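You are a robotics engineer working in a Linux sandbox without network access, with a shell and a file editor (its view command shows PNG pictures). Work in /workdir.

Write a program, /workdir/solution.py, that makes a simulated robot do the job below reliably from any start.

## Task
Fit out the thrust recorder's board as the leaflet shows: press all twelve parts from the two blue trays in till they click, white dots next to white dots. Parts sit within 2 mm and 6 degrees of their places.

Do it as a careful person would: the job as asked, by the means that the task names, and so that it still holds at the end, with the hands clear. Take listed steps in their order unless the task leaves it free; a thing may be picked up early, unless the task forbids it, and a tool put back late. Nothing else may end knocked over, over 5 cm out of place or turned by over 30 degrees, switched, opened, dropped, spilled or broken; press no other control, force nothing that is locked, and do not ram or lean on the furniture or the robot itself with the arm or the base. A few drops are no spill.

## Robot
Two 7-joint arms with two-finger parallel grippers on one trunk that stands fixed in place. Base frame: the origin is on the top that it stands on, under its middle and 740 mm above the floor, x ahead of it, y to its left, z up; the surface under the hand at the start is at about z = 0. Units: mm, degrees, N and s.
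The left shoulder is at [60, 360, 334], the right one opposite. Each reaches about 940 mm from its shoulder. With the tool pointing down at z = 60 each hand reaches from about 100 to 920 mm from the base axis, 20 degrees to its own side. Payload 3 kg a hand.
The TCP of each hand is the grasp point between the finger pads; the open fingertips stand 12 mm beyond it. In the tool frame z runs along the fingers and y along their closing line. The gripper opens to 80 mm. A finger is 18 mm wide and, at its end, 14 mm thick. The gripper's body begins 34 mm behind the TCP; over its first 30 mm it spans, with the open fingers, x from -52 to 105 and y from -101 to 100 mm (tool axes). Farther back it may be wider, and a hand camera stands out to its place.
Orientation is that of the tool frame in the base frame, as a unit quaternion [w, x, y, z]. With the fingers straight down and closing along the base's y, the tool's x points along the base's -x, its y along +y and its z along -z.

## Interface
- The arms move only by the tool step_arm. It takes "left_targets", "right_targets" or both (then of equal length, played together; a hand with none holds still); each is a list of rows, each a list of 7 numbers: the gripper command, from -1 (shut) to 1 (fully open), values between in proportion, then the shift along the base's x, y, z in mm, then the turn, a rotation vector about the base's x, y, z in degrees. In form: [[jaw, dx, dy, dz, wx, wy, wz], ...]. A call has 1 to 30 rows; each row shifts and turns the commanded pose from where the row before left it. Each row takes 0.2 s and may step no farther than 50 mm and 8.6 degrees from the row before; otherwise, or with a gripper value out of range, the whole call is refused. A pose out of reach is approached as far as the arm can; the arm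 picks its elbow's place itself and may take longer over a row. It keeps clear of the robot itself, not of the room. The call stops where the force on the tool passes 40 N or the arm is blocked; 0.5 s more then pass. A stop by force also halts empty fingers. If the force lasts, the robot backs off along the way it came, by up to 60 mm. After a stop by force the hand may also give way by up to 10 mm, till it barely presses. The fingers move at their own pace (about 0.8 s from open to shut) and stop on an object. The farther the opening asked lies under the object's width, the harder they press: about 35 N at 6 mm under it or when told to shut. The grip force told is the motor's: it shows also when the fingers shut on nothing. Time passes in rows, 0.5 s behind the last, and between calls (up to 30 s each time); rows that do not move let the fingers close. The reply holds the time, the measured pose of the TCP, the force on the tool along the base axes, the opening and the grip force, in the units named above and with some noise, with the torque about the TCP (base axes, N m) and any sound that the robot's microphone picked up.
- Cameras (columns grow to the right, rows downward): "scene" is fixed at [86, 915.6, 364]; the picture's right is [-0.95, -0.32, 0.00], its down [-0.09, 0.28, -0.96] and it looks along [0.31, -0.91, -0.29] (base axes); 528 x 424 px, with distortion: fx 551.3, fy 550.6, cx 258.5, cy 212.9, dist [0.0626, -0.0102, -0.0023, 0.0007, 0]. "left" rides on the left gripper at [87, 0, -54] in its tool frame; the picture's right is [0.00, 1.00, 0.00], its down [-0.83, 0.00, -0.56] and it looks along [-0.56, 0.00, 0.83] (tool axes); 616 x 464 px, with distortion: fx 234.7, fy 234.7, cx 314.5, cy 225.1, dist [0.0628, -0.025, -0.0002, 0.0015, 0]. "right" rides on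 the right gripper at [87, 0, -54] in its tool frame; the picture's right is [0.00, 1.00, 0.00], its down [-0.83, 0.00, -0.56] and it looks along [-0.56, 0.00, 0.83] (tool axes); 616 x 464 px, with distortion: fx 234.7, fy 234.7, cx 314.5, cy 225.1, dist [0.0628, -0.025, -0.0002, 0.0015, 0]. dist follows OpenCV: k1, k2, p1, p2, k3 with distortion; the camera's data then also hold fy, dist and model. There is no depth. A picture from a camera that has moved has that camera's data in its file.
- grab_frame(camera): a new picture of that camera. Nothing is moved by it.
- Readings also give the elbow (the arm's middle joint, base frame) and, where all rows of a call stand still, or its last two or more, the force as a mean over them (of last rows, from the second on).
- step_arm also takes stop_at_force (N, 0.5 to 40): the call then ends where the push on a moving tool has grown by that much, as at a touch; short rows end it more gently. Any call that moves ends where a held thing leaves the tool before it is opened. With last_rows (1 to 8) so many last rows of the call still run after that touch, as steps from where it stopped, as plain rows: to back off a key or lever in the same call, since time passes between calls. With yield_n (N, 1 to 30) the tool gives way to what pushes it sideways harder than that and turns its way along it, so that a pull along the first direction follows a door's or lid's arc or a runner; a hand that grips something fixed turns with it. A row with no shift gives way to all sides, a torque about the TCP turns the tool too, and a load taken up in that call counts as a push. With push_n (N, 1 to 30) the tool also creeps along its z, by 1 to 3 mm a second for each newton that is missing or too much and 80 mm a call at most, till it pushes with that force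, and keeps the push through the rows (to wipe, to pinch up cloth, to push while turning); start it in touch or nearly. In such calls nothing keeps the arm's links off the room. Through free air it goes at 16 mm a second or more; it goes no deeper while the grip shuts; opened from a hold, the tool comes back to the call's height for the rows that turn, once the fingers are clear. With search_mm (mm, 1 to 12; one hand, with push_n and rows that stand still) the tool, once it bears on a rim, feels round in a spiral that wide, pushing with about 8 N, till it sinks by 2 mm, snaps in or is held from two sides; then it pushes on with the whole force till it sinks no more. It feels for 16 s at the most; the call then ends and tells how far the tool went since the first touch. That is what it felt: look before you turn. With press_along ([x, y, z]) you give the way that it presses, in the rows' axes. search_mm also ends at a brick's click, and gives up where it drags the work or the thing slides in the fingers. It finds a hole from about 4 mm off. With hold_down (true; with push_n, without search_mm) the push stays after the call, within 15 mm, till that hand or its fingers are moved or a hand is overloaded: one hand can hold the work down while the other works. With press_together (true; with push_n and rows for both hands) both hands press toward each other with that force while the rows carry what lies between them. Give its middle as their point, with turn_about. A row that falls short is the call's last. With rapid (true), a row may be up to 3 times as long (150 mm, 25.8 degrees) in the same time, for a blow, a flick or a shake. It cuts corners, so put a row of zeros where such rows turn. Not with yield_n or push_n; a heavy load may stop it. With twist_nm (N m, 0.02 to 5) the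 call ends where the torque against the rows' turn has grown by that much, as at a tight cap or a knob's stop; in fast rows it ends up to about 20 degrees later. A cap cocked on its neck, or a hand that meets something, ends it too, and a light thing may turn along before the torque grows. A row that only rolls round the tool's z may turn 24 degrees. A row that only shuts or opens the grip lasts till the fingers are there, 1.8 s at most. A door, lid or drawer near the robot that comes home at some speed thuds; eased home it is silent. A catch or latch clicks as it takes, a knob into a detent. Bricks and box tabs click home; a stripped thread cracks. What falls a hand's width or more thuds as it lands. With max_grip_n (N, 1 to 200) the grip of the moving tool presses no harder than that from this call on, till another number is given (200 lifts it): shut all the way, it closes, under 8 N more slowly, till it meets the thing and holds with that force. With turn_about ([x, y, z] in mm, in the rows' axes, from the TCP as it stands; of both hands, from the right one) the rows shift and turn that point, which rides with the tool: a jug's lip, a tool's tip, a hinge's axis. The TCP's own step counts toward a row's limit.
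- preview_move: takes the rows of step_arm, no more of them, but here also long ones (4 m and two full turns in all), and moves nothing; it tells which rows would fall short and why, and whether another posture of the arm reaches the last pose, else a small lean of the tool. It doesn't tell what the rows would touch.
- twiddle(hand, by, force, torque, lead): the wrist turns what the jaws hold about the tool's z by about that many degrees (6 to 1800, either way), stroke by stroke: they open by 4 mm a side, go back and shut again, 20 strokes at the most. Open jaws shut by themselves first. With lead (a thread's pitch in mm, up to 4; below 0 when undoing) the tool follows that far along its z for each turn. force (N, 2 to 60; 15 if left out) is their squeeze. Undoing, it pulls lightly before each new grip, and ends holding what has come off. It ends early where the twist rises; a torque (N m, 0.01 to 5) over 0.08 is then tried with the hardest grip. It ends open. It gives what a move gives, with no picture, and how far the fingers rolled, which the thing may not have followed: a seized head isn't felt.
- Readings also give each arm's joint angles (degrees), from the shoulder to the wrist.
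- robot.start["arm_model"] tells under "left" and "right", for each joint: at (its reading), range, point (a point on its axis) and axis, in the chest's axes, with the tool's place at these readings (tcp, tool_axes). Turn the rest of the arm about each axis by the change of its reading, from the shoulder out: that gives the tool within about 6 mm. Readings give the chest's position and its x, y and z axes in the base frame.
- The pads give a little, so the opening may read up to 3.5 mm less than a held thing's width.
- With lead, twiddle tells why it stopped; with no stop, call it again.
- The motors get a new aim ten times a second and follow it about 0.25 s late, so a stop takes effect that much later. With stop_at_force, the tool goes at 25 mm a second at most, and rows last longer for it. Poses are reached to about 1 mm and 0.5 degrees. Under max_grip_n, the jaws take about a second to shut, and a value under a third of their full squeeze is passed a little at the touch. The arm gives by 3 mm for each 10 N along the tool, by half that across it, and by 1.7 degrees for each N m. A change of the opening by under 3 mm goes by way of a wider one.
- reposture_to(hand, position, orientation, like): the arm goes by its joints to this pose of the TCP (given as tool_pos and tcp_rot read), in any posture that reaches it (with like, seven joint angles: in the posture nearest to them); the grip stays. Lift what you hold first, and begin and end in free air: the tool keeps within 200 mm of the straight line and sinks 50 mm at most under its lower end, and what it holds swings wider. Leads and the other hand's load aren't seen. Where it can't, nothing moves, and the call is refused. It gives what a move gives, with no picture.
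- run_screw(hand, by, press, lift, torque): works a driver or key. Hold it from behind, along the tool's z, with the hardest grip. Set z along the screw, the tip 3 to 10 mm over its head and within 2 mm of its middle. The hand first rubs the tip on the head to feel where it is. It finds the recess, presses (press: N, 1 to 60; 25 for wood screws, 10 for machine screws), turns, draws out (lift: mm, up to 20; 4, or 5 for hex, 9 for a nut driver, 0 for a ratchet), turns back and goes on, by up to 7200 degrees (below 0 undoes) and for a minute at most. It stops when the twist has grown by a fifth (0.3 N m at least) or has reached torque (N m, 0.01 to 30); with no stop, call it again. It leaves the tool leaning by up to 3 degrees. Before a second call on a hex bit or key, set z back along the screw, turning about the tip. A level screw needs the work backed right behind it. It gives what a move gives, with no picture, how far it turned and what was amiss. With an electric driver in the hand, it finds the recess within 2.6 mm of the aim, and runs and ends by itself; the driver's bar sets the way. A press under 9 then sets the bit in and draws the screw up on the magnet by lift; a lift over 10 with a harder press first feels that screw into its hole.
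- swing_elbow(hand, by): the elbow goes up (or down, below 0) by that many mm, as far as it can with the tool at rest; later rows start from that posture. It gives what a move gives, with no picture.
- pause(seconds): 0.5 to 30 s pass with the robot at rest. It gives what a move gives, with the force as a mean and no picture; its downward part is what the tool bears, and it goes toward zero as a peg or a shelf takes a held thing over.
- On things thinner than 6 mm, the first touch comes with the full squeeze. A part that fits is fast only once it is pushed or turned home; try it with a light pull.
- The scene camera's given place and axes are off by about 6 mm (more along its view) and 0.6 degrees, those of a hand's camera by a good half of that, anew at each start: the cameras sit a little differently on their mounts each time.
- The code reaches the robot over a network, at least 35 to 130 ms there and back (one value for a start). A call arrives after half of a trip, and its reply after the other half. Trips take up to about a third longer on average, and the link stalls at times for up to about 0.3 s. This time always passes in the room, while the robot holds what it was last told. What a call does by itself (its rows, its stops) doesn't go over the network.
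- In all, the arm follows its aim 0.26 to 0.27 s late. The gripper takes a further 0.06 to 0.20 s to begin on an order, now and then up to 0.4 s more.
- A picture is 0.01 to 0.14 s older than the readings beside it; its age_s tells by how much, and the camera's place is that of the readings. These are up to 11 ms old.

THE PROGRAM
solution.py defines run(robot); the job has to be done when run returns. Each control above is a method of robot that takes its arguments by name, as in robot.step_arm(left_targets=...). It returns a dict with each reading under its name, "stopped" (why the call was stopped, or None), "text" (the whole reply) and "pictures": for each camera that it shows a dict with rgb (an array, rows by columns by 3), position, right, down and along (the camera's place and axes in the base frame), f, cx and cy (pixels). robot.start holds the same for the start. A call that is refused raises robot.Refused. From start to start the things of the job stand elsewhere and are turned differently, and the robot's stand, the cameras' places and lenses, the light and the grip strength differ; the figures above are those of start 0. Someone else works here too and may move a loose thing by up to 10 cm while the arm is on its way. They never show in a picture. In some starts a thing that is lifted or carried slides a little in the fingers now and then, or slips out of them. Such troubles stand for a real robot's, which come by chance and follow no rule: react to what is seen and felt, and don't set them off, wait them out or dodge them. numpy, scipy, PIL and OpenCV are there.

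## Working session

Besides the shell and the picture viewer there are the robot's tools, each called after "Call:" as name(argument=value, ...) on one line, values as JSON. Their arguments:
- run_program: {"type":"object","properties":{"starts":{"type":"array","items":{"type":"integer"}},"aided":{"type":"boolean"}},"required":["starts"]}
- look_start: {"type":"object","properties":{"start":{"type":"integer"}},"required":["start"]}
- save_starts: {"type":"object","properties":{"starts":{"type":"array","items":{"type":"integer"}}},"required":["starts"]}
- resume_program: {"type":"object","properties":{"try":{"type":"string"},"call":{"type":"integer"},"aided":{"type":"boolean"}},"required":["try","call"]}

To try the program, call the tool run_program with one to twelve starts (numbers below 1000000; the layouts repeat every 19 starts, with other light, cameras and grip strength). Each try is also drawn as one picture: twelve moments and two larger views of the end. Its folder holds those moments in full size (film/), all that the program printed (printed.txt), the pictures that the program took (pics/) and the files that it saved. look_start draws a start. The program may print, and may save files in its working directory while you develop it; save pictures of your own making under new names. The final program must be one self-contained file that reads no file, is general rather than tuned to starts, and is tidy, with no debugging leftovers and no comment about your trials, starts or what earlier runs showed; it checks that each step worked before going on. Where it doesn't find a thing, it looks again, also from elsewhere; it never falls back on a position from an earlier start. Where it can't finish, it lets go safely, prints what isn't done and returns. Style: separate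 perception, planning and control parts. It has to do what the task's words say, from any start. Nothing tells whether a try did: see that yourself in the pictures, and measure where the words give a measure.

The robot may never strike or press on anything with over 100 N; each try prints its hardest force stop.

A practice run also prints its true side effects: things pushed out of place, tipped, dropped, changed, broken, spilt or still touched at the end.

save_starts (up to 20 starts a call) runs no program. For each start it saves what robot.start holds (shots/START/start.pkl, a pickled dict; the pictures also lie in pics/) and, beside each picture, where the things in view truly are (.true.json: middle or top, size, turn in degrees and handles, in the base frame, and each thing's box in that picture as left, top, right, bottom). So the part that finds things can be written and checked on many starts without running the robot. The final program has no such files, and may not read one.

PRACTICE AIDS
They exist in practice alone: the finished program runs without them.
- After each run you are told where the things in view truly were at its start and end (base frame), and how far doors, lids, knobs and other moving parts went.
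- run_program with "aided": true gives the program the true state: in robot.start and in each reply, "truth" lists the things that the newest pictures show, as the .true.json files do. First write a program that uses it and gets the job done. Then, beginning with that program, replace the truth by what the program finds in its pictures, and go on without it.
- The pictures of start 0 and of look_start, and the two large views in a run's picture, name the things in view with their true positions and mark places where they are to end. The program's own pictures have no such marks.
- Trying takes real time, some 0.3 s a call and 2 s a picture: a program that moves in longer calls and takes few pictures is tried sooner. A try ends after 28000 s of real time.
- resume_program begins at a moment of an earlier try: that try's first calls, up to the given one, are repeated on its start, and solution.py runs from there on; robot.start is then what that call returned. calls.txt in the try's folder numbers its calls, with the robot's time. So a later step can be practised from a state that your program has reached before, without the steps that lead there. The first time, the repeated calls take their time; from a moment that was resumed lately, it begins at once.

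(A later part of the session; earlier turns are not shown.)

```bash
cd /workdir; cat src/t_job.py dev/z_log.py
```

```text
# ======================================================================================================================
# Control: the job
# ======================================================================================================================

# For each kind: how high over its seat it meets the socket, the step to press by and the most force. Under the knob
# there is a push button, so it gets the lightest touch.
PRESSES = {kind: (SHAFT_Z - kind.seat_z, .8, 6.) if kind is KNOB else (PIN_LENGTH, 1.2, 19.) for kind in KINDS}


class Fitter:
    """Fits the parts in the leaflet's order."""

    ATTEMPTS = 14
    HOVER_Z = 46.
    AIM_OFFSETS = (((0, 0), (0, 0)), ((0, 0), (1.5, 0), (-1.5, 0)), ((0, 0), (0, 1.2), (0, -1.2)))

    def __init__(self, robot):
        self.robot, self.scene = robot, Scene()
        self.hands = Hands(robot, self.scene)
        self.scout = Scout(self.hands, self.scene)
        self.failed_tools, self.misses = [], 0

    def work(self):
        self.hands.rise()
        self.scout.get_bearings()
        self.scout.survey()
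        for socket in SOCKETS:
            self.fit(socket)
        self.hands.park_both()

    def fit(self, socket):
        must_recover, self.misses = False, 0
        for _ in range(self.ATTEMPTS):
            try:
                if must_recover:
                    self.make_safe()
                    self.scout.survey()
                    must_recover = False
                self.advance(socket)
            except (Setback, self.robot.Refused) as setback:
                print(f'{socket.label}: {setback}')
                must_recover = True
            if socket in self.scene.seated:
                return
        raise Setback(f'giving up on {socket.label}')

    def advance(self, socket):
        """Seats a part, or else brings it a step nearer to that."""
        part = self.scout.find(socket.kind)
        is_upright = upper_side(part.kind, part.pose)[2] > .7
        main = self.try_directly if is_upright else self.try_by_handover
        for _ in range(2):
            if main(part, socket) or self.try_moving(part) or self.try_dragging(part):
                return
            self.failed_tools.clear()
            self.hands.park_both()
        raise Setback(f'there is no way to take the {part.kind.name}')

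    def can_reach(self, hand, tool, *later):
        """Whether a hand has not yet failed at a pose, and can come down to it and to the later poses."""
        gaps = [tool.twist_to(other) for name, other in self.failed_tools if name == hand]
        return (all(norm(gap[:3]) > 2.5 or norm(gap[3:]) > 10 for gap in gaps)
                and all(self.hands.reaches(hand, *way_down(pose)) for pose in (tool, *later)))

    def get_above(self, hand, tool, opening):
        """Takes a hand, open so far, to just short of a pose; tells whether there was a way."""
        arm = self.hands.engage(hand)
        arm.set_opening(opening)
        self.failed_tools.append((hand, tool))
        return self.hands.try_travel(arm, *way_down(tool))

    def try_directly(self, part, socket):
        for hand, hold, end in direct_plans(self.scene, part, socket, self.hands.active):
            tool = part.pose @ hold.tool
            if self.can_reach(hand, tool, end) and self.get_above(hand, tool, hold.opening):
                self.seat(self.pick(hand, part, hold), socket)
                return True
        return False

    def try_by_handover(self, part, socket):
        for hand, giver, taker, meeting, ends in handover_plans(self.scene, part, socket):
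            other, tool = self.hands.arms[other_hand(hand)], part.pose @ giver.tool
            if (self.can_reach(hand, tool) and all(self.can_reach(other.name, end) for end in ends)
                    and self.hands.reaches(hand, meeting @ giver.tool, meeting @ giver.tool @ BACK_OFF)
                    and self.hands.reaches(other.name, meeting @ taker.tool @ STAND_OFF, meeting @ taker.tool)
                    and self.get_above(hand, tool, giver.opening)):
                self.hand_over(self.pick(hand, part, giver), other, taker, meeting)
                if seat_choices(self.scene, socket, other.name, other.load.grip, taker.letting_go):
                    self.seat(other, socket)
                else:
                    self.put_down(other)
                return True
        return False

    def try_moving(self, part):
        for hand, hold in move_plans(self.scene, part):
            tool = part.pose @ hold.tool
            rests = itertools.islice(resting_tools(self.scene, hand, tool, part.kind, hold.tool.inv(), hold), 0, 8, 2)
            if (self.can_reach(hand, tool) and any(self.can_reach(hand, rest) for rest in rests)
                    and self.get_above(hand, tool, hold.opening)):
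                self.put_down(self.pick(hand, part, hold))
                return True
        return False

    def try_dragging(self, part):
        for hand, tool, shift in drag_plans(self.scene, part):
            if self.can_reach(hand, tool) and self.get_above(hand, tool, 0):
                self.drag(self.hands.arms[hand], part, part.pose.inv() @ tool, shift)
                self.scout.survey()
                return True
        return False

    def pick(self, hand, part, hold):
        """Takes the part that the hand is above. If a finger lands on something, it comes in a little to one side."""
        arm = self.hands.arms[hand]
        for aside in (0, 1.3, -1.3):
            self.scout.confirm(part, arm)
            if arm.ease_in(part.pose @ hold.tool @ Pose(aside * Y), -Z, 12., 5.) < 2:
                arm.grip(part.kind, part.pose, hold)
                arm.load.origins.append(arm.pose)
                self.scene.parts.remove(part)
                self.failed_tools.pop()
                arm.leave()
                return arm
            arm.follow(approach(part.pose @ hold.tool), 14., 2)
        raise Setback(f'the fingers met something above the {part.kind.name}')

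    def drag(self, arm, part, touch, shift):
        """Sets the shut fingertips on the part that the hand is above, at a pose in its frame, and draws it along."""
        self.scout.confirm(part, arm)
        arm.ease_in((part.pose @ touch).shifted(-3 * Z), -Z, 12., 3.)
        arm.step(-2 * Z)
        arm.feel(shift, 14.)
        arm.leave()

    def hand_over(self, one, other, taker, meeting):
        """One hand holds its part up at the meeting pose, and the other takes it by the top."""
        tool = meeting @ one.load.grip.inv()
        if not self.hands.try_travel(one, tool, tool @ BACK_OFF):
            raise Setback(f'the {one.name} hand cannot hold the {one.load.kind.name} out')
        givers_view = self.scout.check_grip(one).unmasked()
        kind, pose = one.load.kind, one.pose @ one.load.grip
        other.set_opening(taker.opening + 2)
        views = self.scout.views_of_offered(other, pose @ taker.tool)
        pose, facing, dot = fit_offered(kind, givers_view, views, pose)
        if kind.key == 360 and dot < 250:
            raise Setback(f'the {kind.name} does not show its dot to the {other.name} hand')
        tool = pose @ taker.tool
        if other.ease_in(tool, tool.R[:, 2], 8., 3.) > 2.5:
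            raise Setback(f'the {other.name} hand met something before the {kind.name}')
        other.grip(kind, pose, taker)
        other.load.grip = other.load.grip @ facing
        one.release(8)
        one.follow([one.pose @ BACK_OFF], 15.)
        other.play(other.still(1))
        self.hands.engage(other.name)

    def hover(self, arm, socket):
        """Brings the held part over its socket. Gives the seat, in the board's frame, that it is lined up with."""
        scene, load = self.scene, arm.load
        for _, seat in seat_choices(scene, socket, arm.name, load.grip, load.hold.letting_go, arm.pose)[:6]:
            goal = scene.board @ seat
            if self.hands.try_travel(arm, goal.at_height(self.HOVER_Z) @ load.grip.inv(), goal @ load.grip.inv()):
                return seat
        raise Setback(f'the {load.kind.name} cannot be brought to its socket as it is held')

    def line_up(self, arm, socket):
        """Hovers till one view shows both the part and the board where they are taken to be. Gives the seat."""
        for _ in range(5):
            seat = self.hover(arm, socket)
            planned = self.scene.board @ seat @ arm.load.grip.inv()
            if not self.scout.follow_board(self.scout.check_grip(arm)):
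                self.scout.spot_board(self.scout.view_from(arm.name, overhead_poses(self.scene.board.p[1])))
                continue
            change = planned.twist_to(self.scene.board @ seat @ arm.load.grip.inv())
            if norm(change[:3]) < 3 and norm(change[3:]) < 3:
                return seat
        raise Setback(f'the {socket.kind.name} could not be lined up with its socket')

    def seat(self, arm, socket):
        """Presses the held part home. If it misses, it is lined up anew; after a new grip also a little to one side."""
        kind = socket.kind
        for along, across in self.AIM_OFFSETS[self.misses % len(self.AIM_OFFSETS)]:
            seat = self.line_up(arm, socket)
            goal = self.scene.board @ seat @ arm.load.grip.inv()
            clicked, _ = arm.press(goal.shifted(rot(Z * yaw_of(goal)) @ [along, across, 0]), *PRESSES[kind])
            if clicked or arm.is_held_down():
                arm.release()
                arm.leave()
                self.check_seated(arm, socket, seat, clicked)
                self.scene.seated.append(socket)
                return
            arm.follow([arm.pose.at_height(goal.p[2] + self.HOVER_Z - kind.seat_z)], 8.)
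        self.misses += 1
        raise Setback(f'the {kind.name} does not go in as it is held')

    def check_seated(self, arm, socket, seat, clicked):
        """A part counts as home by two of three signs: it clicked, it is seen there, it is felt at the right height."""
        is_seen = self.scout.sees_seated(arm, socket, seat)
        if not (clicked and is_seen):
            clicked_now, height = self.push_home(arm, socket)
            if (clicked or clicked_now) + is_seen + (abs(height) < 1) < 2:
                raise Setback(f'the {socket.kind.name} has not stayed in its socket')

    def push_home(self, arm, socket):
        """Presses on the part in a socket with the shut fingertips. Tells whether it clicked and how high it stands."""
        kind = socket.kind
        arm.set_opening(0)
        for tool in pushing_tools(self.scene, socket, arm.name, kind.seat_z + kind.height_in_the_middle):
            if self.hands.try_travel(arm, *way_down(tool)):
                outcome = arm.press(tool, *PRESSES[kind])
                arm.leave()
                return outcome
        return False, np.inf

    def put_down(self, arm):
        """Lowers the held part till it touches the table or a tray, at a place with room round it, and lets it go."""
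        self.hands.engage(arm.name)
        load = arm.load
        goals = resting_tools(self.scene, arm.name, arm.pose, load.kind, load.grip, load.hold)
        if not any(self.hands.try_travel(arm, *way_down(goal)) for goal in itertools.chain(goals, load.origins)):
            raise Setback(f'there is no room to put the {load.kind.name} down')
        self.scout.check_grip(arm)
        arm.follow([arm.pose.shifted(-26 * unit(Z - arm.pose.R[:, 2]))], 15.)
        arm.feel(-24 * Z, 3.)
        self.scene.parts.insert(0, Part((load.kind,), (arm.pose @ load.grip)(load.kind.shape.middle)))
        arm.release(2)
        arm.leave()

    def make_safe(self):
        """Draws the hands back from whatever they are at, puts down what they hold and parks them."""
        arms = sorted(self.hands.arms.values(), key=lambda arm: arm.load is not None)
        for arm, other in zip(arms, arms[::-1]):
            if arm.body.at(arm.pose).gap(other.body.at(other.pose), 40.) < 40:
                arm.follow([arm.pose @ Pose(-90 * Z)], 15.)
            elif arm.body.at(arm.pose).bottom() < self.HOVER_Z - 8:
                arm.leave()
        for arm in arms:
            if arm.load:
                self.put_down(arm)
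        self.hands.park_both()

    def give_up(self):
        for _ in range(3):
            try:
                self.make_safe()
                return
            except (Setback, self.robot.Refused) as setback:
                print(f'while letting go: {setback}')


def run(robot):
    fitter = Fitter(robot)
    try:
        fitter.work()
    except (Setback, robot.Refused) as setback:
        print(setback)
        fitter.give_up()
    left = [socket.label for socket in SOCKETS if socket not in fitter.scene.seated]
    print(f'not done: {", ".join(left)}' if left else 'all twelve parts are in')


# ---- development only ----
import pickle, time, traceback, os, sys
np.set_printoptions(precision=2,suppress=True,linewidth=200)
REPLAY=globals().get('REPLAY')
LOG=sys.stdout if REPLAY else open('log.txt','w')
class Spy:
    def __init__(s,robot):
        s.r=robot; s.start=robot.start; s.Refused=robot.Refused; s.n=0; s.truth=[]; s.rec=None if REPLAY else open('rec.pkl','wb'); s.t=0; s.note('start',{},robot.start)
    def note(s,name,k,r):
        if isinstance(r,dict):
            s.truth=r.get('truth') or s.truth; s.t=r.get('t',s.t)
            r={**r,'pictures':{c:{**p,'rgb':cv2.imencode('.png',p['rgb'])[1]} for c,p in r.get('pictures',{}).items() if name in('start','grab_frame')}} if s.rec else r
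        if s.rec: pickle.dump((name,k,r),s.rec); s.rec.flush()
    def __getattr__(s,n):
        def f(**k):
            s.n+=1
            try: r=getattr(s.r,n)(**k)
            except s.Refused as e: s.note(n,k,str(e)); log('   REFUSED',n,str(e)[:150]); raise
            s.note(n,k,r)
            if n=='preview_move':
                if 'every row' not in r['text']: log('   pv',r['text'].split()[0],r['text'].split('(row')[-1].replace('(1 is at the shoulder)','').replace(' reaches the last pose','').split('; it does')[0][:110])
            else:
                if r.get('stopped'): log('   stop',str(r['stopped']).replace('the force on the tool changed by as much as was asked','TOUCH').split('; the commanded')[0][11:170])
                for l in r['text'].split('\n'):
                    if l.startswith('heard'): log('  ',l)
            return r
        return f
def log(*a): print('%4d'%SPY.n,*a,file=LOG,flush=True)
def P(p): return '%s y%.0f t%.0f'%(p.p.round(1),yaw_of(p),angle_between(-p.R[:,2],Z))
def truth_near(kind,pose,R=np.eye(3)):
    c=pose(kind.shape.middle); T=[t for t in SPY.truth if t['name'].split()[-1] in kind.name or t['name'].split()[1] in kind.name]
    T=[t for t in T if norm(c-t['centre'])<25]
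    if not T: return ''
    t=min(T,key=lambda t:norm(c-t['centre'])); return 'TRUE d%s dyaw %.0f tilt %s'%(((c-t['centre'])@R).round(1),wrap(heading(pose.R[:,0])-t['yaw']),t['tilt'])
def after(owner,name,tell,before=None):
    old=owner[name] if isinstance(owner,dict) else getattr(owner,name)
    def new(*a,**k):
        t=time.process_time(); b=before(*a,**k) if before else None
        try: r=old(*a,**k)
        except Setback as e:
            if not hasattr(e,'told'): e.told=1; log('!!! SETBACK in',name,e)
            raise
        s=tell(r,b,*a,**k) if tell else None; t=time.process_time()-t
        if s: log(name,s,'(%.0fs)'%t if t>4 else '')
        return r
    if isinstance(owner,dict): owner[name]=new
    else: setattr(owner,name,new)
G=globals()
after(G,'search_board',lambda r,b,*a:'%.2f %s %.0f'%(r[0],r[1].p.round(),heading(r[1].R[:,0])))
after(G,'calibrate',lambda r,b,v,*a:'%d views %s %s board %s %.1f misfit %.2f'%(len(v),r[0].p,rotvec(r[0].R),r[1].p,heading(r[1].R[:,0]),r[2]))
after(G,'recognise',lambda r,b,k,v,pl,*a:'%dv '%len(v)+('None %s %s'%(k[0].name,pl.round()) if r is None else '%s %s y%.0f up%s low%.1f s%.1f m%.2f %s'%(r.kind.name,r.pose(r.kind.shape.middle).round(1),heading(r.pose.R[:,0]),r.pose.R[2].round(1),lowest(r.kind,r.pose),r.strength,r.margin,truth_near(r.kind,r.pose))))
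after(G,'refit',lambda r,b,k,v,p,*a:'%dv %s s%.1f %s'%(len(v),p.twist_to(r[0])[[0,1,2,5]].round(1),r[1],truth_near(k,r[0])))
after(G,'fit_grip',lambda r,b,v,k,g:'%s marks %s %s'%(g.twist_to(r).round(1),[round(sum(c.marks(k,v.tool@r@Pose(R=rot(Z*t))) for c in gather([v],(v.tool@r)(k.shape.middle),k.radius+3,()))) for t in(0,180)],truth_near(k,v.tool@r,v.tool.R)))
after(G,'fit_offered',lambda r,b,k,o,v,p:'%s facing %.0f dot %.0f %s'%(p.twist_to(r[0]).round(1),heading(r[1].R[:,0]),r[2],truth_near(k,r[0])))
_tb=track_board
def track_board(*a):
    r=_tb(*a); G['LIKE']=r[0]; return r
after(Scout,'follow_board',lambda r,b,s,*a:'%s %.2f %s'%(r,LIKE,b.twist_to(s.scene.board)[[0,1,2,5]].round(1)),lambda s,*a:s.scene.board)
after(Scene,'note_all',lambda r,b,s,o:'leaflet %s trays %s\n      '%(s.leaflet.p.round(),[t.p[:2].round().tolist() for t in s.trays])+' '.join('%s%s%s'%(p.kind.name[:4],p.place[:2].round().astype(int).tolist(),'' if p.is_likely else '?') for p in s.parts))
after(Fitter,'advance',None,lambda s,k:log('=====',k.label,'t=%.0f cpu=%.0f'%(SPY.t,time.process_time())))
after(Fitter,'pick',None,lambda s,h,p,o:log('pick',h,P(p.pose@o.tool),'in part',o.tool.p.round(1),'open',o.opening,'cost %.1f'%o.cost))
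after(Fitter,'drag',None,lambda s,a,p,t,sh:log('drag',a.name,P(p.pose@t),sh))
after(Fitter,'hand_over',None,lambda s,a,b,t,m:log('hand_over',m.p,P(m@t.tool)))
after(Fitter,'put_down',lambda r,b,s,a:str(s.scene.parts[0].place.round()))
after(Fitter,'make_safe',lambda *a:'done')
after(Scout,'feel_table_height',lambda r,b,s,a:'%.2f'%r)
after(Fitter,'push_home',lambda r,*a:str(r))
after(Arm,'is_held_down',lambda r,b,a:'%s %s'%(r,a.force))
after(Scout,'sees_seated',lambda r,*a:'' if r else 'NO')
after(Hands,'try_travel',lambda r,b,s,a,g,*x,**k:'' if r else 'NO %s %s'%(a.name,P(g)))
after(Arm,'swing',lambda r,b,a,q:'%s off %s'%(q.round(),(a.posture-q).round()) if r and abs(a.posture-q).max()>12 else '')
after(Arm,'ease_in',lambda r,b,a,p,*x:'short %.1f off %s F %s'%(r,((a.pose.p-p.p)@p.R).round(1),a.force))
after(Arm,'grip',lambda r,b,a,k,p,h:'w %.1f/%.1f F %s'%(a.width,h.width,a.force))
STEPS=[]
after(Arm,'step',lambda r,b,a,*x:STEPS.append((a.pose.p,a.force)))
after(Arm,'press',lambda r,b,a,g,*x:'%s h%.1f %s '%(*r,P(g))+' '.join('%.1f/%.0f'%(p[2]-g.p[2],f[2]) for p,f in STEPS)+' side %s F %s'%(((STEPS[-2][0]-g.p)@g.R)[:2].round(1),(STEPS[-2][1]@g.R)[:2].round()),lambda *a:STEPS.clear())
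for _n in('find','get_bearings','survey','confirm'): after(Scout,_n,None)
for _n in('fit','seat','check_seated'): after(Fitter,_n,None)
_fit=Fitter.fit; Fitter.ATTEMPTS=7
def _skip(s,k):
    try: _fit(s,k)
    except Setback: log('######## SKIPPING',k.label); s.give_up()
Fitter.fit=_skip
_run=run
def run(robot):
    global SPY
    SPY=Spy(robot)
    try: _run(SPY)
    except Exception: log(traceback.format_exc()); raise
    log('END t=%.0f cpu=%.0f'%(SPY.t,time.process_time()))
```

```bash
cd /workdir; cat src/b_shape.py src/d_view.py
```

```text
# ======================================================================================================================
# The things: shapes of the parts, the board and the hands
# ======================================================================================================================

class Solid:
    """A convex piece of a shape. Each face is (corners, normal, shade); faces of one shade share their colour."""

    def __init__(self, material, faces):
        self.faces = [(np.array(c, float), np.array(n, float), (material, shade)) for c, n, shade in faces]
        corners = np.vstack([face[0] for face in self.faces])
        self.low, self.high = corners.min(0), corners.max(0)

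    def mark(self, material, corners, normal):
        """Paints a flat patch on one of the faces."""
        self.faces.append((np.array(corners, float), np.array(normal, float), (material, 'mark')))
        return self

    def shifted(self, shift):
        moved = copy.copy(self)
        moved.faces = [(corners + shift, normal, shade) for corners, normal, shade in self.faces]
        moved.low, moved.high = self.low + shift, self.high + shift
        return moved


def rectangle(centre, a, b):
    return [np.add(centre, i * np.asarray(a) + j * np.asarray(b)) for i, j in ((-1, -1), (1, -1), (1, 1), (-1, 1))]


def circle(x, y, z, radius, count=12):
    turn = np.arange(count) * 2 * np.pi / count
    radius *= 1 + 3.3 / count ** 2
    return np.c_[x + radius * np.cos(turn), y + radius * np.sin(turn), np.full(count, float(z))]


def block(material, x, y, length, width, z0, z1, plain=False):
    centre, half = np.array([x, y, (z0 + z1) / 2]), np.diag([length, width, z1 - z0]) / 2
    return Solid(material, [(rectangle(centre + sign * half[k], half[k - 1], half[k - 2]), sign * np.eye(3)[k],
                             '' if plain else '-+'[sign > 0] + 'xyz'[k]) for k in range(3) for sign in (-1, 1)])


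def drum(material, x, y, radius, z0, z1, count=16):
    low, high = circle(x, y, z0, radius, count), circle(x, y, z1, radius, count)
    faces = [([low[k - 1], low[k], high[k], high[k - 1]], unit(low[k - 1] + low[k] - 2 * low.mean(0)), f'side{k // 2}')
             for k in range(count)]
    return Solid(material, faces + [(low, -Z, '-z'), (high, Z, '+z')])


class Shape:
    """A set of solids that can be drawn as a picture of shade numbers."""

    def __init__(self, solids):
        self.solids = solids
        faces = [(k, *face) for k, solid in enumerate(solids) for face in solid.faces]
        self.shades = sorted({face[3] for face in faces})
        self.materials = [shade[0] for shade in self.shades]
        self.corners = np.vstack([face[1] for face in faces])
        ends = np.cumsum([len(face[1]) for face in faces])
        self.spans = list(zip(np.r_[0, ends[:-1]], ends))
        self.solid_of = np.array([face[0] for face in faces])
        self.normals = np.array([face[2] for face in faces])
        self.offsets = np.array([face[1][0] @ face[2] for face in faces])
        self.shade_of = [self.shades.index(face[3]) + 1 for face in faces]
        self.low = np.array([solid.low for solid in solids])
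        self.high = np.array([solid.high for solid in solids])
        self.bounds = np.array([self.low.min(0), self.high.max(0)])
        self.box = np.array(list(itertools.product(*self.bounds.T)))
        self.middle = self.bounds.mean(0)

    def faces_toward(self, eye):
        """The faces that an eye at this place sees from the front, the farthest first."""
        level = np.maximum(abs(self.low[:, 2] - eye[2]), abs(self.high[:, 2] - eye[2]))
        gap = np.linalg.norm(np.maximum(0, np.maximum(self.low - eye, eye - self.high))[:, :2], axis=1)
        rank = np.argsort(np.lexsort((-gap, -level.round(1))))
        front = np.flatnonzero(self.normals @ eye > self.offsets)
        return front[np.argsort(rank[self.solid_of[front]], kind='stable')]

    def draw(self, pixels, eye, size, fine=1):
        """Shade numbers (0 for nothing) on a canvas `fine` times as fine as the pixels that the corners fall on."""
        canvas = np.zeros((size[0] * fine, size[1] * fine), np.uint8)
        points = np.round(((pixels + .5) * fine - .5) * 16).astype(np.int32)
        for face in self.faces_toward(eye):
            start, end = self.spans[face]
            cv2.fillConvexPoly(canvas, points[start:end], self.shade_of[face], cv2.LINE_8, 4)
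        return canvas


# ======================================================================================================================
# Perception: pictures, and fitting shapes to them
# ======================================================================================================================

def blur(image, sigma):
    return cv2.GaussianBlur(image, (0, 0), sigma, borderType=cv2.BORDER_REPLICATE).reshape(image.shape)


def grow(mask, radius):
    kernel = cv2.getStructuringElement(cv2.MORPH_ELLIPSE, (2 * radius + 1, 2 * radius + 1))
    return cv2.dilate(mask.astype(np.uint8), kernel) > 0


def fill_in(image, known):
    """The image with its unknown pixels replaced by the nearby known ones."""
    weight = known.astype(np.float32)[..., None]
    both = np.concatenate([image * weight, weight], axis=2)
    size = (both.shape[1], both.shape[0])
    wide = cv2.resize(blur(cv2.resize(both, None, fx=.25, fy=.25, interpolation=cv2.INTER_AREA), 2.), size)
    mix = blur(both, 1.5) + 3e-3 * wide + 1e-6 * both.mean((0, 1))
    return mix[..., :3] / np.maximum(mix[..., 3:], 1e-12)


def camera_of(picture):
    u, _, vt = np.linalg.svd(np.array([picture['right'], picture['down'], picture['along']], float).T)
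    return Pose(picture['position'], u @ vt)


class View:
    """A hand's picture freed of lens distortion. `eye` is the camera's pose on the tool, `clear` the usable pixels."""

    lens_maps = {}

    def __init__(self, picture, hand, tool, eye):
        self.hand, self.tool, self.camera = hand, tool, tool @ eye
        self.focal = np.array([picture['f'], picture.get('fy', picture['f'])])
        self.centre = np.array([picture['cx'], picture['cy']])
        self.size = picture['rgb'].shape[:2]
        lens = (*self.focal, *self.centre, *picture.get('dist', np.zeros(5)), *self.size)
        if lens not in self.lens_maps:
            matrix = np.array([[lens[0], 0, lens[2]], [0, lens[1], lens[3]], [0, 0, 1]])
            self.lens_maps[lens] = cv2.initUndistortRectifyMap(matrix, np.array(lens[4:9]), None, matrix,
                                                               self.size[::-1], cv2.CV_32FC1)
        across, down = self.lens_maps[lens]
        self.rgb = cv2.remap(np.ascontiguousarray(picture['rgb']), across, down, cv2.INTER_CUBIC,
                             borderMode=cv2.BORDER_REPLICATE).astype(np.float32) / 255
        self.clear = self.whole = (across > 1) & (across < self.size[1] - 2) & (down > 1) & (down < self.size[0] - 2)

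    def mounted(self, eye):
        """The same view, with the camera at another place on the tool."""
        view = copy.copy(self)
        view.camera = self.tool @ eye
        return view

    def without(self, shape, pose):
        """The same view, with a shape masked out."""
        view = copy.copy(self)
        view.clear = self.clear & ~grow(self.outline(shape, pose), 4)
        return view

    def unmasked(self):
        view = copy.copy(self)
        view.clear = self.whole
        return view

    def depth(self, points):
        return (np.asarray(points, float) - self.camera.p) @ self.camera.R[:, 2]

    def project(self, points):
        local = (np.asarray(points, float) - self.camera.p) @ self.camera.R
        return local[..., :2] / np.maximum(local[..., 2:], 1.) * self.focal + self.centre

    def rays(self, pixels):
        """Directions through the pixels, scaled to a depth of one."""
        flat = (np.asarray(pixels, float) - self.centre) / self.focal
        return np.concatenate([flat, np.ones(flat.shape[:-1] + (1,))], axis=-1) @ self.camera.R.T

    def on_level(self, pixels, z):
        rays = self.rays(pixels)
        return self.camera.p + rays * ((z - self.camera.p[2]) / np.minimum(rays[..., 2:], -1e-3))

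    def sees(self, points):
        """Which of the points fall on usable pixels."""
        u, v = np.moveaxis(np.round(self.project(points)).astype(int), -1, 0)
        inside = (self.depth(points) > 20) & (u >= 0) & (u < self.size[1]) & (v >= 0) & (v < self.size[0])
        return inside & self.clear[np.clip(v, 0, self.size[0] - 1), np.clip(u, 0, self.size[1] - 1)]

    def outline(self, shape, pose):
        """The pixels that a shape covers."""
        mask = np.zeros(self.size, np.uint8)
        for low, high in zip(shape.low, shape.high):
            corners = pose(list(itertools.product(*zip(low, high))))
            corners = corners[self.depth(corners) > 5]
            if len(corners) > 2:
                pixels = np.clip(self.project(corners), -9000, 9000)
                cv2.fillConvexPoly(mask, cv2.convexHull(np.round(pixels).astype(np.int32)), 1)
        return mask > 0


class Patch:
    """The piece of a view round one shape. It compares the picture with a drawing of the shape at a given pose."""

    SOFTNESS = .85
    OUTLIER = .07

    def __init__(self, view, shape, pose, margin=12, hidden=None):
        self.view, self.shape = view, shape
        corners = pose(shape.box)
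        pixels = view.project(corners)
        self.origin = np.maximum(np.floor(pixels.min(0)) - margin, 0).astype(int)
        end = np.minimum(np.ceil(pixels.max(0)) + margin, view.size[::-1]).astype(int)
        self.usable = bool(view.depth(corners).min() > 20 and (end - self.origin).min() > min(margin, 12) + 4)
        if self.usable:
            self.window = np.s_[self.origin[1]:end[1], self.origin[0]:end[0]]
            self.image = view.rgb[self.window]
            self.clear = view.clear[self.window] & (True if hidden is None else ~hidden[self.window])
            self.size = self.clear.shape
            self.usable = self.clear.mean() > .15

    def draw(self, pose, fine=1):
        pixels = self.view.project(pose(self.shape.corners)) - self.origin
        return self.shape.draw(pixels, pose.inv()(self.view.camera.p), self.size, fine)

    def cover(self, pose, fine=4):
        """The shades that are in view, and for each how much of each pixel it covers."""
        canvas = self.draw(pose, fine)
        rows, columns = np.nonzero(canvas)
        numbers = canvas[rows, columns]
        shades = np.flatnonzero(np.bincount(numbers, minlength=1))
        cells = ((rows // fine) * self.size[1] + columns // fine) * len(shades) + np.searchsorted(shades, numbers)
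        counts = np.bincount(cells, minlength=self.clear.size * len(shades))
        return shades - 1, counts.reshape(*self.size, len(shades)).astype(np.float32) / fine ** 2

    def compare(self, pose, coarse=0., fine=4):
        """Paints the drawing in the colours that suit the picture best; gives what is left over and the edges."""
        shades, cover = self.cover(pose, fine)
        if not len(shades):
            return None
        behind = fill_in(self.image, self.clear & ~grow(cover.sum(2) > .2, 2 + int(coarse)))
        image = blur(self.image, coarse) if coarse else self.image
        cover = blur(cover, np.hypot(self.SOFTNESS, coarse))
        alpha = cover.sum(2)
        used = (alpha > .01) & ~grow(~self.clear, 1 + int(coarse))
        weights, own = cover[used], (image - (1 - alpha[..., None]) * behind)[used]
        mean = (weights.T @ image[used] + 1e-3) / (weights.sum(0)[:, None] + 2e-3)
        colours = np.linalg.solve(weights.T @ weights + .2 * np.eye(len(shades)), weights.T @ own + .2 * mean)
        painted = cover @ np.clip(colours, 0, 1).astype(np.float32)
        edges = [np.gradient(painted, axis=k)[used] - np.gradient(alpha, axis=k)[used][:, None] * behind[used]
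                 for k in (1, 0)]
        return used, own - painted[used], edges

    def blotchiness(self, pose):
        """How unevenly the faces of the drawing are coloured in the picture. What lies behind the shape doesn't count."""
        cover = blur(self.cover(pose, 3)[1], self.SOFTNESS)
        inside = cover.sum(2) > .9
        weights, own = cover[inside], np.log(self.image[inside] + .1)
        colours = np.linalg.solve(weights.T @ weights + .05 * np.eye(weights.shape[1]),
                                  weights.T @ own + .05 * own.mean(0))
        return float(np.log1p(((own - weights @ colours) ** 2).sum(1) / .1 ** 2).mean())

    def surface(self, pose, rays):
        """Roughly where rays meet the shape, or pass it: their first points on the boxes round its solids."""
        eye, local = pose.inv()(self.view.camera.p), rays @ pose.R
        bulky = np.argsort(-np.prod(self.shape.high - self.shape.low, axis=1))[:4]
        steps = 1 / np.where(abs(local) < 1e-6, 1e-6, local)[:, None]
        one, two = (self.shape.low[bulky] - eye) * steps, (self.shape.high[bulky] - eye) * steps
        enter, leave = np.minimum(one, two).max(2), np.maximum(one, two).min(2)
        miss = np.maximum(enter - leave, 0)
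        best = np.argmin(enter + 100 * miss, axis=1)
        depth = np.take_along_axis(enter - miss / 2, best[:, None], 1)
        span = self.view.depth(pose(self.shape.box))
        return self.view.camera.p + rays * np.clip(depth, span.min(), span.max())

    def equations(self, pose, coarse=0.):
        """Normal equations for the twist of the shape that would make the drawing match the picture better."""
        compared = self.compare(pose, coarse, 2 if coarse else 4)
        if compared is None:
            return np.zeros((6, 6)), np.zeros(6)
        used, rest, (du, dv) = compared
        sharp = (du ** 2 + dv ** 2).sum(1) > 1e-4 / (1 + coarse) ** 2
        rest, du, dv = rest[sharp], du[sharp], dv[sharp]
        pixels = np.argwhere(used)[sharp, ::-1] + self.origin
        view = self.view
        points = self.surface(pose, view.rays(pixels))
        flat, axes = (pixels - view.centre) / view.focal, view.camera.R.T
        flows = [(axes[k] - flat[:, k:k + 1] * axes[2]) * (view.focal[k] / view.depth(points))[:, None] for k in (0, 1)]
        flows = [np.c_[flow, np.radians(np.cross(points - pose.p, flow))] for flow in flows]
        slopes = -(du[:, :, None] * flows[0][:, None] + dv[:, :, None] * flows[1][:, None])
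        trust = 1 / np.sqrt(1 + (rest ** 2).sum(1) / self.OUTLIER ** 2) / .1 ** 2
        weighted = (slopes * trust[:, None, None]).reshape(-1, 6)
        return weighted.T @ slopes.reshape(-1, 6), weighted.T @ rest.ravel()

    def guarded_equations(self, pose, coarse=0.):
        """The same, allowing for the shape being a little untrue: above all, one view says little about distance."""
        matrix, pull = self.equations(pose, coarse)
        middle = pose(self.shape.middle)
        ray, doubt, lever = middle - self.view.camera.p, np.diag([.1] * 3 + [1.] * 3) ** 2, np.eye(6)
        doubt[:3, :3] += np.outer(ray, ray) * .025 ** 2
        lever[:3, 3:] = np.radians(skew(middle - pose.p))
        damping = np.linalg.inv(np.eye(6) + matrix @ lever @ doubt @ lever.T)
        return damping @ matrix, damping @ pull


COARSE_TO_FINE = (2., 2., 2., 1., 1., 0., 0., 0., 0.)
FINE = (1., 0., 0., 0.)
FLAT = np.array([1, 1, 0, 0, 0, 1.])


def align(patches, pose, slack, steps=COARSE_TO_FINE, axes=np.eye(3)):
    """Moves a pose till its drawings match the patches. Slack is how far it may be off, along and about the axes."""
    frame = np.kron(np.eye(2), axes)
    stiffness = frame @ np.diag(1 / np.maximum(slack, 1e-3) ** 2) @ frame.T
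    start = pose
    for coarse in steps:
        sums = [patch.guarded_equations(pose, coarse) for patch in patches if patch.usable]
        matrix = stiffness + sum(s[0] for s in sums)
        step = np.linalg.solve(matrix, stiffness @ pose.twist_to(start) + sum(s[1] for s in sums))
        pose = pose.nudged(1.3 * step / max(1, norm(step[:3]) / 2, norm(step[3:]) / 8))
    return pose
```

```bash
cd /workdir; cat src/f_parts.py; cat dev/lg.sh; ls; ls dev
```

```text
# ======================================================================================================================
# Perception: a close look at a part
# ======================================================================================================================

def in_plain_light(view, hidden):
    """A view as it would be in even light, judged by the table and the trays where they are not hidden."""
    red, green, blue = np.moveaxis(view.rgb + 1e-3, -1, 0)
    wood = (1.1 * green < red) & (red < 1.6 * green) & (.45 * green < blue) & (blue < .85 * green)
    tray = (1.2 * red < blue) & (blue < 1.9 * red) & (1.1 * red < green) & (1.04 * green < blue)
    weight = (((wood | tray) & view.clear & ~hidden) + 1e-4).astype(np.float32)
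    level = green / np.where(tray, PAINTS['tray'].colour[1], PAINTS['wood'].colour[1]).astype(np.float32)
    sums = cv2.resize(np.dstack([level * weight, weight]), None, fx=.125, fy=.125, interpolation=cv2.INTER_AREA)
    sums = blur(sums, 3.) + .03 * blur(sums, 12.)
    plain = copy.copy(view)
    plain.rgb = view.rgb / cv2.resize(sums[..., 0] / sums[..., 1], view.size[::-1])[..., None]
    return plain


def rests(kind):
    """The ways in which a part may lie, each with how unlikely it is: on its pins, a side, an end or its head."""
    upright, head = (np.eye(3), 0.), (rot(X * 180), 1.)
    if kind.is_flat:
        return [upright, head] + [(rot(X * 70 * sign), 2.) for sign in (1, -1)]
    if kind.is_round:
        return [upright, head, (rot(X * 90), .5)]
    signs = (1, -1) if kind.key == 360 else (1,)
    return [upright, head] + [(rot(axis * 90 * sign), odds) for axis, odds in ((X, 0.), (Y, 1.)) for sign in signs]


def lowest(kind, pose):
    """The height of a part's lowest point."""
    return float(pose(kind.shape.corners)[:, 2].min())


class Evidence:
    """For the pixels of a patch, how much better each material explains them than what is known to be there."""

    FLOOR = .3

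    def __init__(self, patch, known):
        self.patch, self.view, self.maps = patch, patch.view, {}
        self.ground = sum(PAINTS[name].likelihood(patch.image) for name in ('wood', 'tray')) / 2
        for shape, pose in known:
            for material, mask in self.masks(shape, pose).items():
                near = grow(mask, 2)
                self.ground[near] = np.maximum(self.ground[near], PAINTS[material].likelihood(patch.image[near]))

    def masks(self, shape, pose):
        """For each material of a shape, the pixels that it covers."""
        if self.view.depth(pose(shape.box)).min() < 20:
            return {}
        self.patch.shape = shape
        names = sorted(set(shape.materials))
        canvas = np.array([0] + [names.index(name) + 1 for name in shape.materials], np.uint8)[self.patch.draw(pose)]
        seen = np.flatnonzero(np.bincount(canvas.ravel()))
        return {names[number - 1]: canvas == number for number in seen if number}

    def of(self, material):
        if material not in self.maps:
            odds = (PAINTS[material].likelihood(self.patch.image) + self.FLOOR) / (self.ground + self.FLOOR)
            self.maps[material] = (np.log(odds) * self.patch.clear * (material != 'pin')).astype(np.float32)
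        return self.maps[material]

    def scores(self, shape, pose, reach):
        """The evidence for a shape at a pose, for each shift of its drawing by up to so many pixels."""
        total = np.zeros((2 * reach + 1,) * 2, np.float32)
        for material, mask in self.masks(shape, pose).items():
            x, y, width, height = cv2.boundingRect(mask.astype(np.uint8))
            field = np.pad(self.of(material), reach)[y:y + height + 2 * reach, x:x + width + 2 * reach]
            total += cv2.matchTemplate(field, mask[y:y + height, x:x + width].astype(np.float32), cv2.TM_CCORR)
        return total

    def marks(self, kind, pose):
        """The evidence for white dots and dark holes, in light or shade: how they differ from the face round them."""
        masks, total = self.masks(kind.shape, pose), 0.
        for material, measure in (('dot', self.patch.image.min(2) + .03), ('hole', 1 / (self.patch.image.max(2) + .03))):
            if material in masks and kind.colour in masks:
                mark = masks[material] & self.patch.clear
                ring = masks[kind.colour] & grow(mark, 3) & ~grow(mark, 1)
                if ring.any():
                    total += float(np.clip(np.log(measure[mark] / np.median(measure[ring])) / .04 - 3, -5, 10).sum())
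        return total

    def comb(self, shape, pose):
        """The evidence for a few pins, which mirror all colours: how they stand out from the gaps between them."""
        pins, *gaps = (self.masks(shape, pose @ Pose(shift * X)).get('pin') for shift in (0, 2.55, -2.55))
        if pins is None or any(gap is None for gap in gaps):
            return 0.
        step = self.patch.image[pins].mean(0) - np.mean([self.patch.image[gap].mean(0) for gap in gaps], axis=0)
        return float(pins.sum() * min(norm(step) / .02, 8))

    def details(self, kind, pose):
        """The evidence for those small things that tell which way round a part is."""
        return self.marks(kind, pose) + (kind in (PLUG, BUZZER) and self.comb(kind.shape, pose))


def gather(views, place, radius, known):
    """The evidence round a place in each of the views that show it."""
    room = Shape([block('', 0, 0, 2 * radius, 2 * radius, -14, 18)])
    return [Evidence(patch, known) for patch in (Patch(view, room, Pose(place), 4) for view in views) if patch.usable]


def weigh(clues, kind, pose):
    """The evidence for a part at a pose: in all, and for each pixel that it covers."""
    layers = [clue.of(material)[mask & clue.patch.clear] for clue in clues
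              for material, mask in clue.masks(kind.shape, pose).items()]
    total = float(sum(layer.sum() for layer in layers))
    return total + sum(clue.details(kind, pose) for clue in clues), total / max(sum(layer.size for layer in layers), 100)


def fit_part(kind, views, pose, slack, steps=COARSE_TO_FINE, axes=np.eye(3)):
    return align([Patch(view, kind.shape, pose) for view in views], pose, np.array(slack, float), steps, axes)


def rough_poses(kind, clues, place, floor, reach):
    """For every way of lying and every turn, the best place near the given one; the likeliest first."""
    shape, span = kind.shape, np.arange(-reach, reach + .1, .7)
    offsets = np.stack(np.meshgrid(span, span, [0, 2, 4, 6.5, 9, 12]), -1).reshape(-1, 3)
    guesses = []
    for rest, odds in rests(kind):
        middle = np.array([*place[:2], floor - lowest(kind, Pose(-rest @ shape.middle, rest))])
        shifts = [np.round(clue.view.project(middle + offsets) - clue.view.project(middle)).astype(int) for clue in clues]
        for yaw in range(0, kind.key if abs(rest[2, 2]) > .5 else 360, 12):
            turn = rot(Z * yaw) @ rest
            pose, total = Pose(middle - turn @ shape.middle, turn), 0
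            for clue, shift in zip(clues, shifts):
                most = abs(shift).max()
                total = total + clue.scores(shape, pose, most)[shift[:, 1] + most, shift[:, 0] + most]
            guesses.append((total.max() * (1 - .03 * odds), odds, pose.shifted(offsets[total.argmax()])))
    return sorted(guesses, key=first, reverse=True)


def likely_starts(kind, clues, place, floor, reach):
    """The few likeliest rough poses that are quite unlike each other, with how unlikely each way of lying is."""
    starts = []
    for _, odds, pose in rough_poses(kind, clues, place, floor, reach):
        if len(starts) < 6 - 2 * kind.is_round and all(kind.turn_of_outline(pose, other) > 35 for _, other in starts):
            starts.append((odds, pose))
    if kind.is_round:
        odds, pose = starts[0]
        starts.append((odds, pose @ Pose(2 * kind.body.mean(0), rot(X * 180))))
    return starts


def best_roll(kind, clues, pose):
    """The turn about its own axis that brings a part's dot and pins to where the views show them."""
    return max((Pose(R=rot(Z * roll)) for roll in range(0, kind.key, 10 if kind.is_round else 180)),
               key=lambda turn: sum(clue.details(kind, pose @ turn) for clue in clues))


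Finding = collections.namedtuple('Finding', 'kind pose strength margin')


def recognise(kinds, views, place, floor, known, reach=7):
    """Which of the kinds lies near a place, and how, by views in plain light. None if none of them does.

    The finding's strength is its evidence for each pixel, its margin the share by which it beats any other reading.
    """
    clues = gather(views, [*place[:2], floor + 10], max(kind.radius for kind in kinds) + reach, known)
    if len(clues) < min(len(views), 2):
        return None
    found = []
    for kind in kinds:
        for odds, pose in likely_starts(kind, clues, place, floor, reach):
            pose = fit_part(kind, views, pose, [4, 4, 3, .1, .1, 8], (2., 1., 1., 0., 0., 0.))
            if kind is BUZZER:
                pose = pose @ best_roll(kind, clues, pose)
            found.append((weigh(clues, kind, pose)[0] * (1 - .03 * odds), odds, kind, pose))
    for _, odds, kind, pose in sorted(found, key=first, reverse=True)[:3]:
        tilted = fit_part(kind, views, pose, [4, 4, 4, 15, 15, 8])
        if norm(pose.twist_to(tilted)[3:5]) > 7 + 8 * kind.is_round:
            found.append((weigh(clues, kind, tilted)[0] * (.98 - .03 * odds), odds, kind, tilted))
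    evidence, _, kind, pose = max(found, key=first)
    rival = max([0] + [one[0] for one in found if one[2] is not kind or kind.turn_of_outline(one[3], pose) > 45])
    pose = fit_part(kind, views, pose, [4, 4, 3, .1, .1, 30], FINE)
    strength = min(weigh([clue], kind, pose)[1] for clue in clues)
    return Finding(kind, pose, strength, 1 - rival / evidence) if strength > .6 else None


def refit(kind, views, pose, known, slack):
    """A part's pose by new views, given a close one; and the strength of the evidence for it in the last view."""
    pose = fit_part(kind, views, pose, slack)
    return pose, weigh(gather(views[-1:], pose(kind.shape.middle), kind.radius + 3, known), kind, pose)[1]


def slid_to_fit(kind, views, pose, direction, reach):
    """A pose slid along a direction to where the views show the part. Fingers beside the part don't mislead this."""
    patches = [patch for patch in (Patch(view, kind.shape, pose, 28) for view in views) if patch.usable]

    def misfit(slide):
        return sum(patch.blotchiness(pose.shifted(slide * direction)) + .02 * abs(slide) for patch in patches)

    return pose.shifted(direction * min(sorted(np.arange(-reach, reach + .1, .5), key=abs), key=misfit))


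def fit_grip(view, kind, grip):
    """A held part's pose in the tool's frame, given the one it had.

    One view tells little about distance, so the part is taken to be as deep in the fingers as before.
    """
    pose = slid_to_fit(kind, [view], view.tool @ grip, view.tool.R[:, 0], 7)
    return view.tool.inv() @ fit_part(kind, [view], pose, [1, 1, .05, .3, .3, 1], (0.,) * 4, view.tool.R)


def fit_offered(kind, givers_view, views, pose):
    """A part that one hand holds out, by that hand's view and the other's views of its top.

    Gives its pose, the turn about its axis that puts its dot right, and the evidence for that dot.
    """
    pose = slid_to_fit(kind, views, pose, unit(pose(kind.shape.middle) - givers_view.camera.p), 6)
    pose = fit_part(kind, [givers_view] + views, pose, [2, 2, 2, 1.5, 1.5, 1.5], (1., 1., 0., 0., 0., 0.))
    clues = gather(views, pose(kind.shape.middle), kind.radius + 3, ())
    facing = best_roll(kind, clues, pose)
    if kind.is_round:
        facing = pose.inv() @ fit_part(kind, views, pose @ facing, [.01, .01, .01, .01, .01, 10], FINE, pose.R)
    return pose, facing, sum(clue.marks(kind, pose @ facing) for clue in clues)
#!/bin/bash
cd /workdir; cut -c1-${2:-200} $(ls -d runs/*_start$1 | tail -1)/log.txt | sed 's/  */ /g; s/\[ /[/g'
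__pycache__
dev
pics
runs
shots
solution.py
src
src015
src017
start0
a.log
b.log
ba0.py
ba1.py
base.py
bench.py
bfit.log
bfit.py
boardA.png
boardB.png
boardC.png
cal0.py
cal4.pkl
cals.pkl
cam.py
ch1.py
ch2.py
ch3.py
closefits.pkl
col.py
col2.py
colours.pkl
crops.py
dump
ed.py
grips0.pkl
held.py
held019.pkl
kin.py
leafL0.png
leafL1.png
leafL2.png
leafL3.png
leafR0.png
leafR1.png
lg.sh
lib.py
m1.txt
m2.txt
mfit.py
mfit2.log
mfit2.py
mfit3.py
mk.sh
mock.py
old.py
parts_fit.pkl
pics.py
rec.txt
replay.py
scenes.png
show.py
swf.npy
swf2.npy
swf4.npy
swings.pkl
t_a.py
t_b.py
t_b2.py
t_c.py
t_c2.py
t_cal.py
t_calls.py
t_dump.py
t_e.py
t_f.py
t_fit.py
t_g.py
t_grip.py
t_h.py
t_h2.py
t_i.py
t_j.py
t_k.py
t_l.py
t_m.py
t_n.py
t_o.py
t_one.py
t_p.py
t_pl2.py
t_plan.py
t_q.py
t_r.py
t_rec.py
t_ref.py
t_ref2.py
t_ref3.py
t_ref4.py
t_s.py
t_s2.py
t_stop.py
t_sur.py
t_sv.py
t_u.py
t_v.py
t_x.py
t_z.py
tab.py
tab.txt
v.png
v1.png
v2.png
x_1.py
x_2.py
x_common.py
x_data.py
x_rep.py
z_log.py
```

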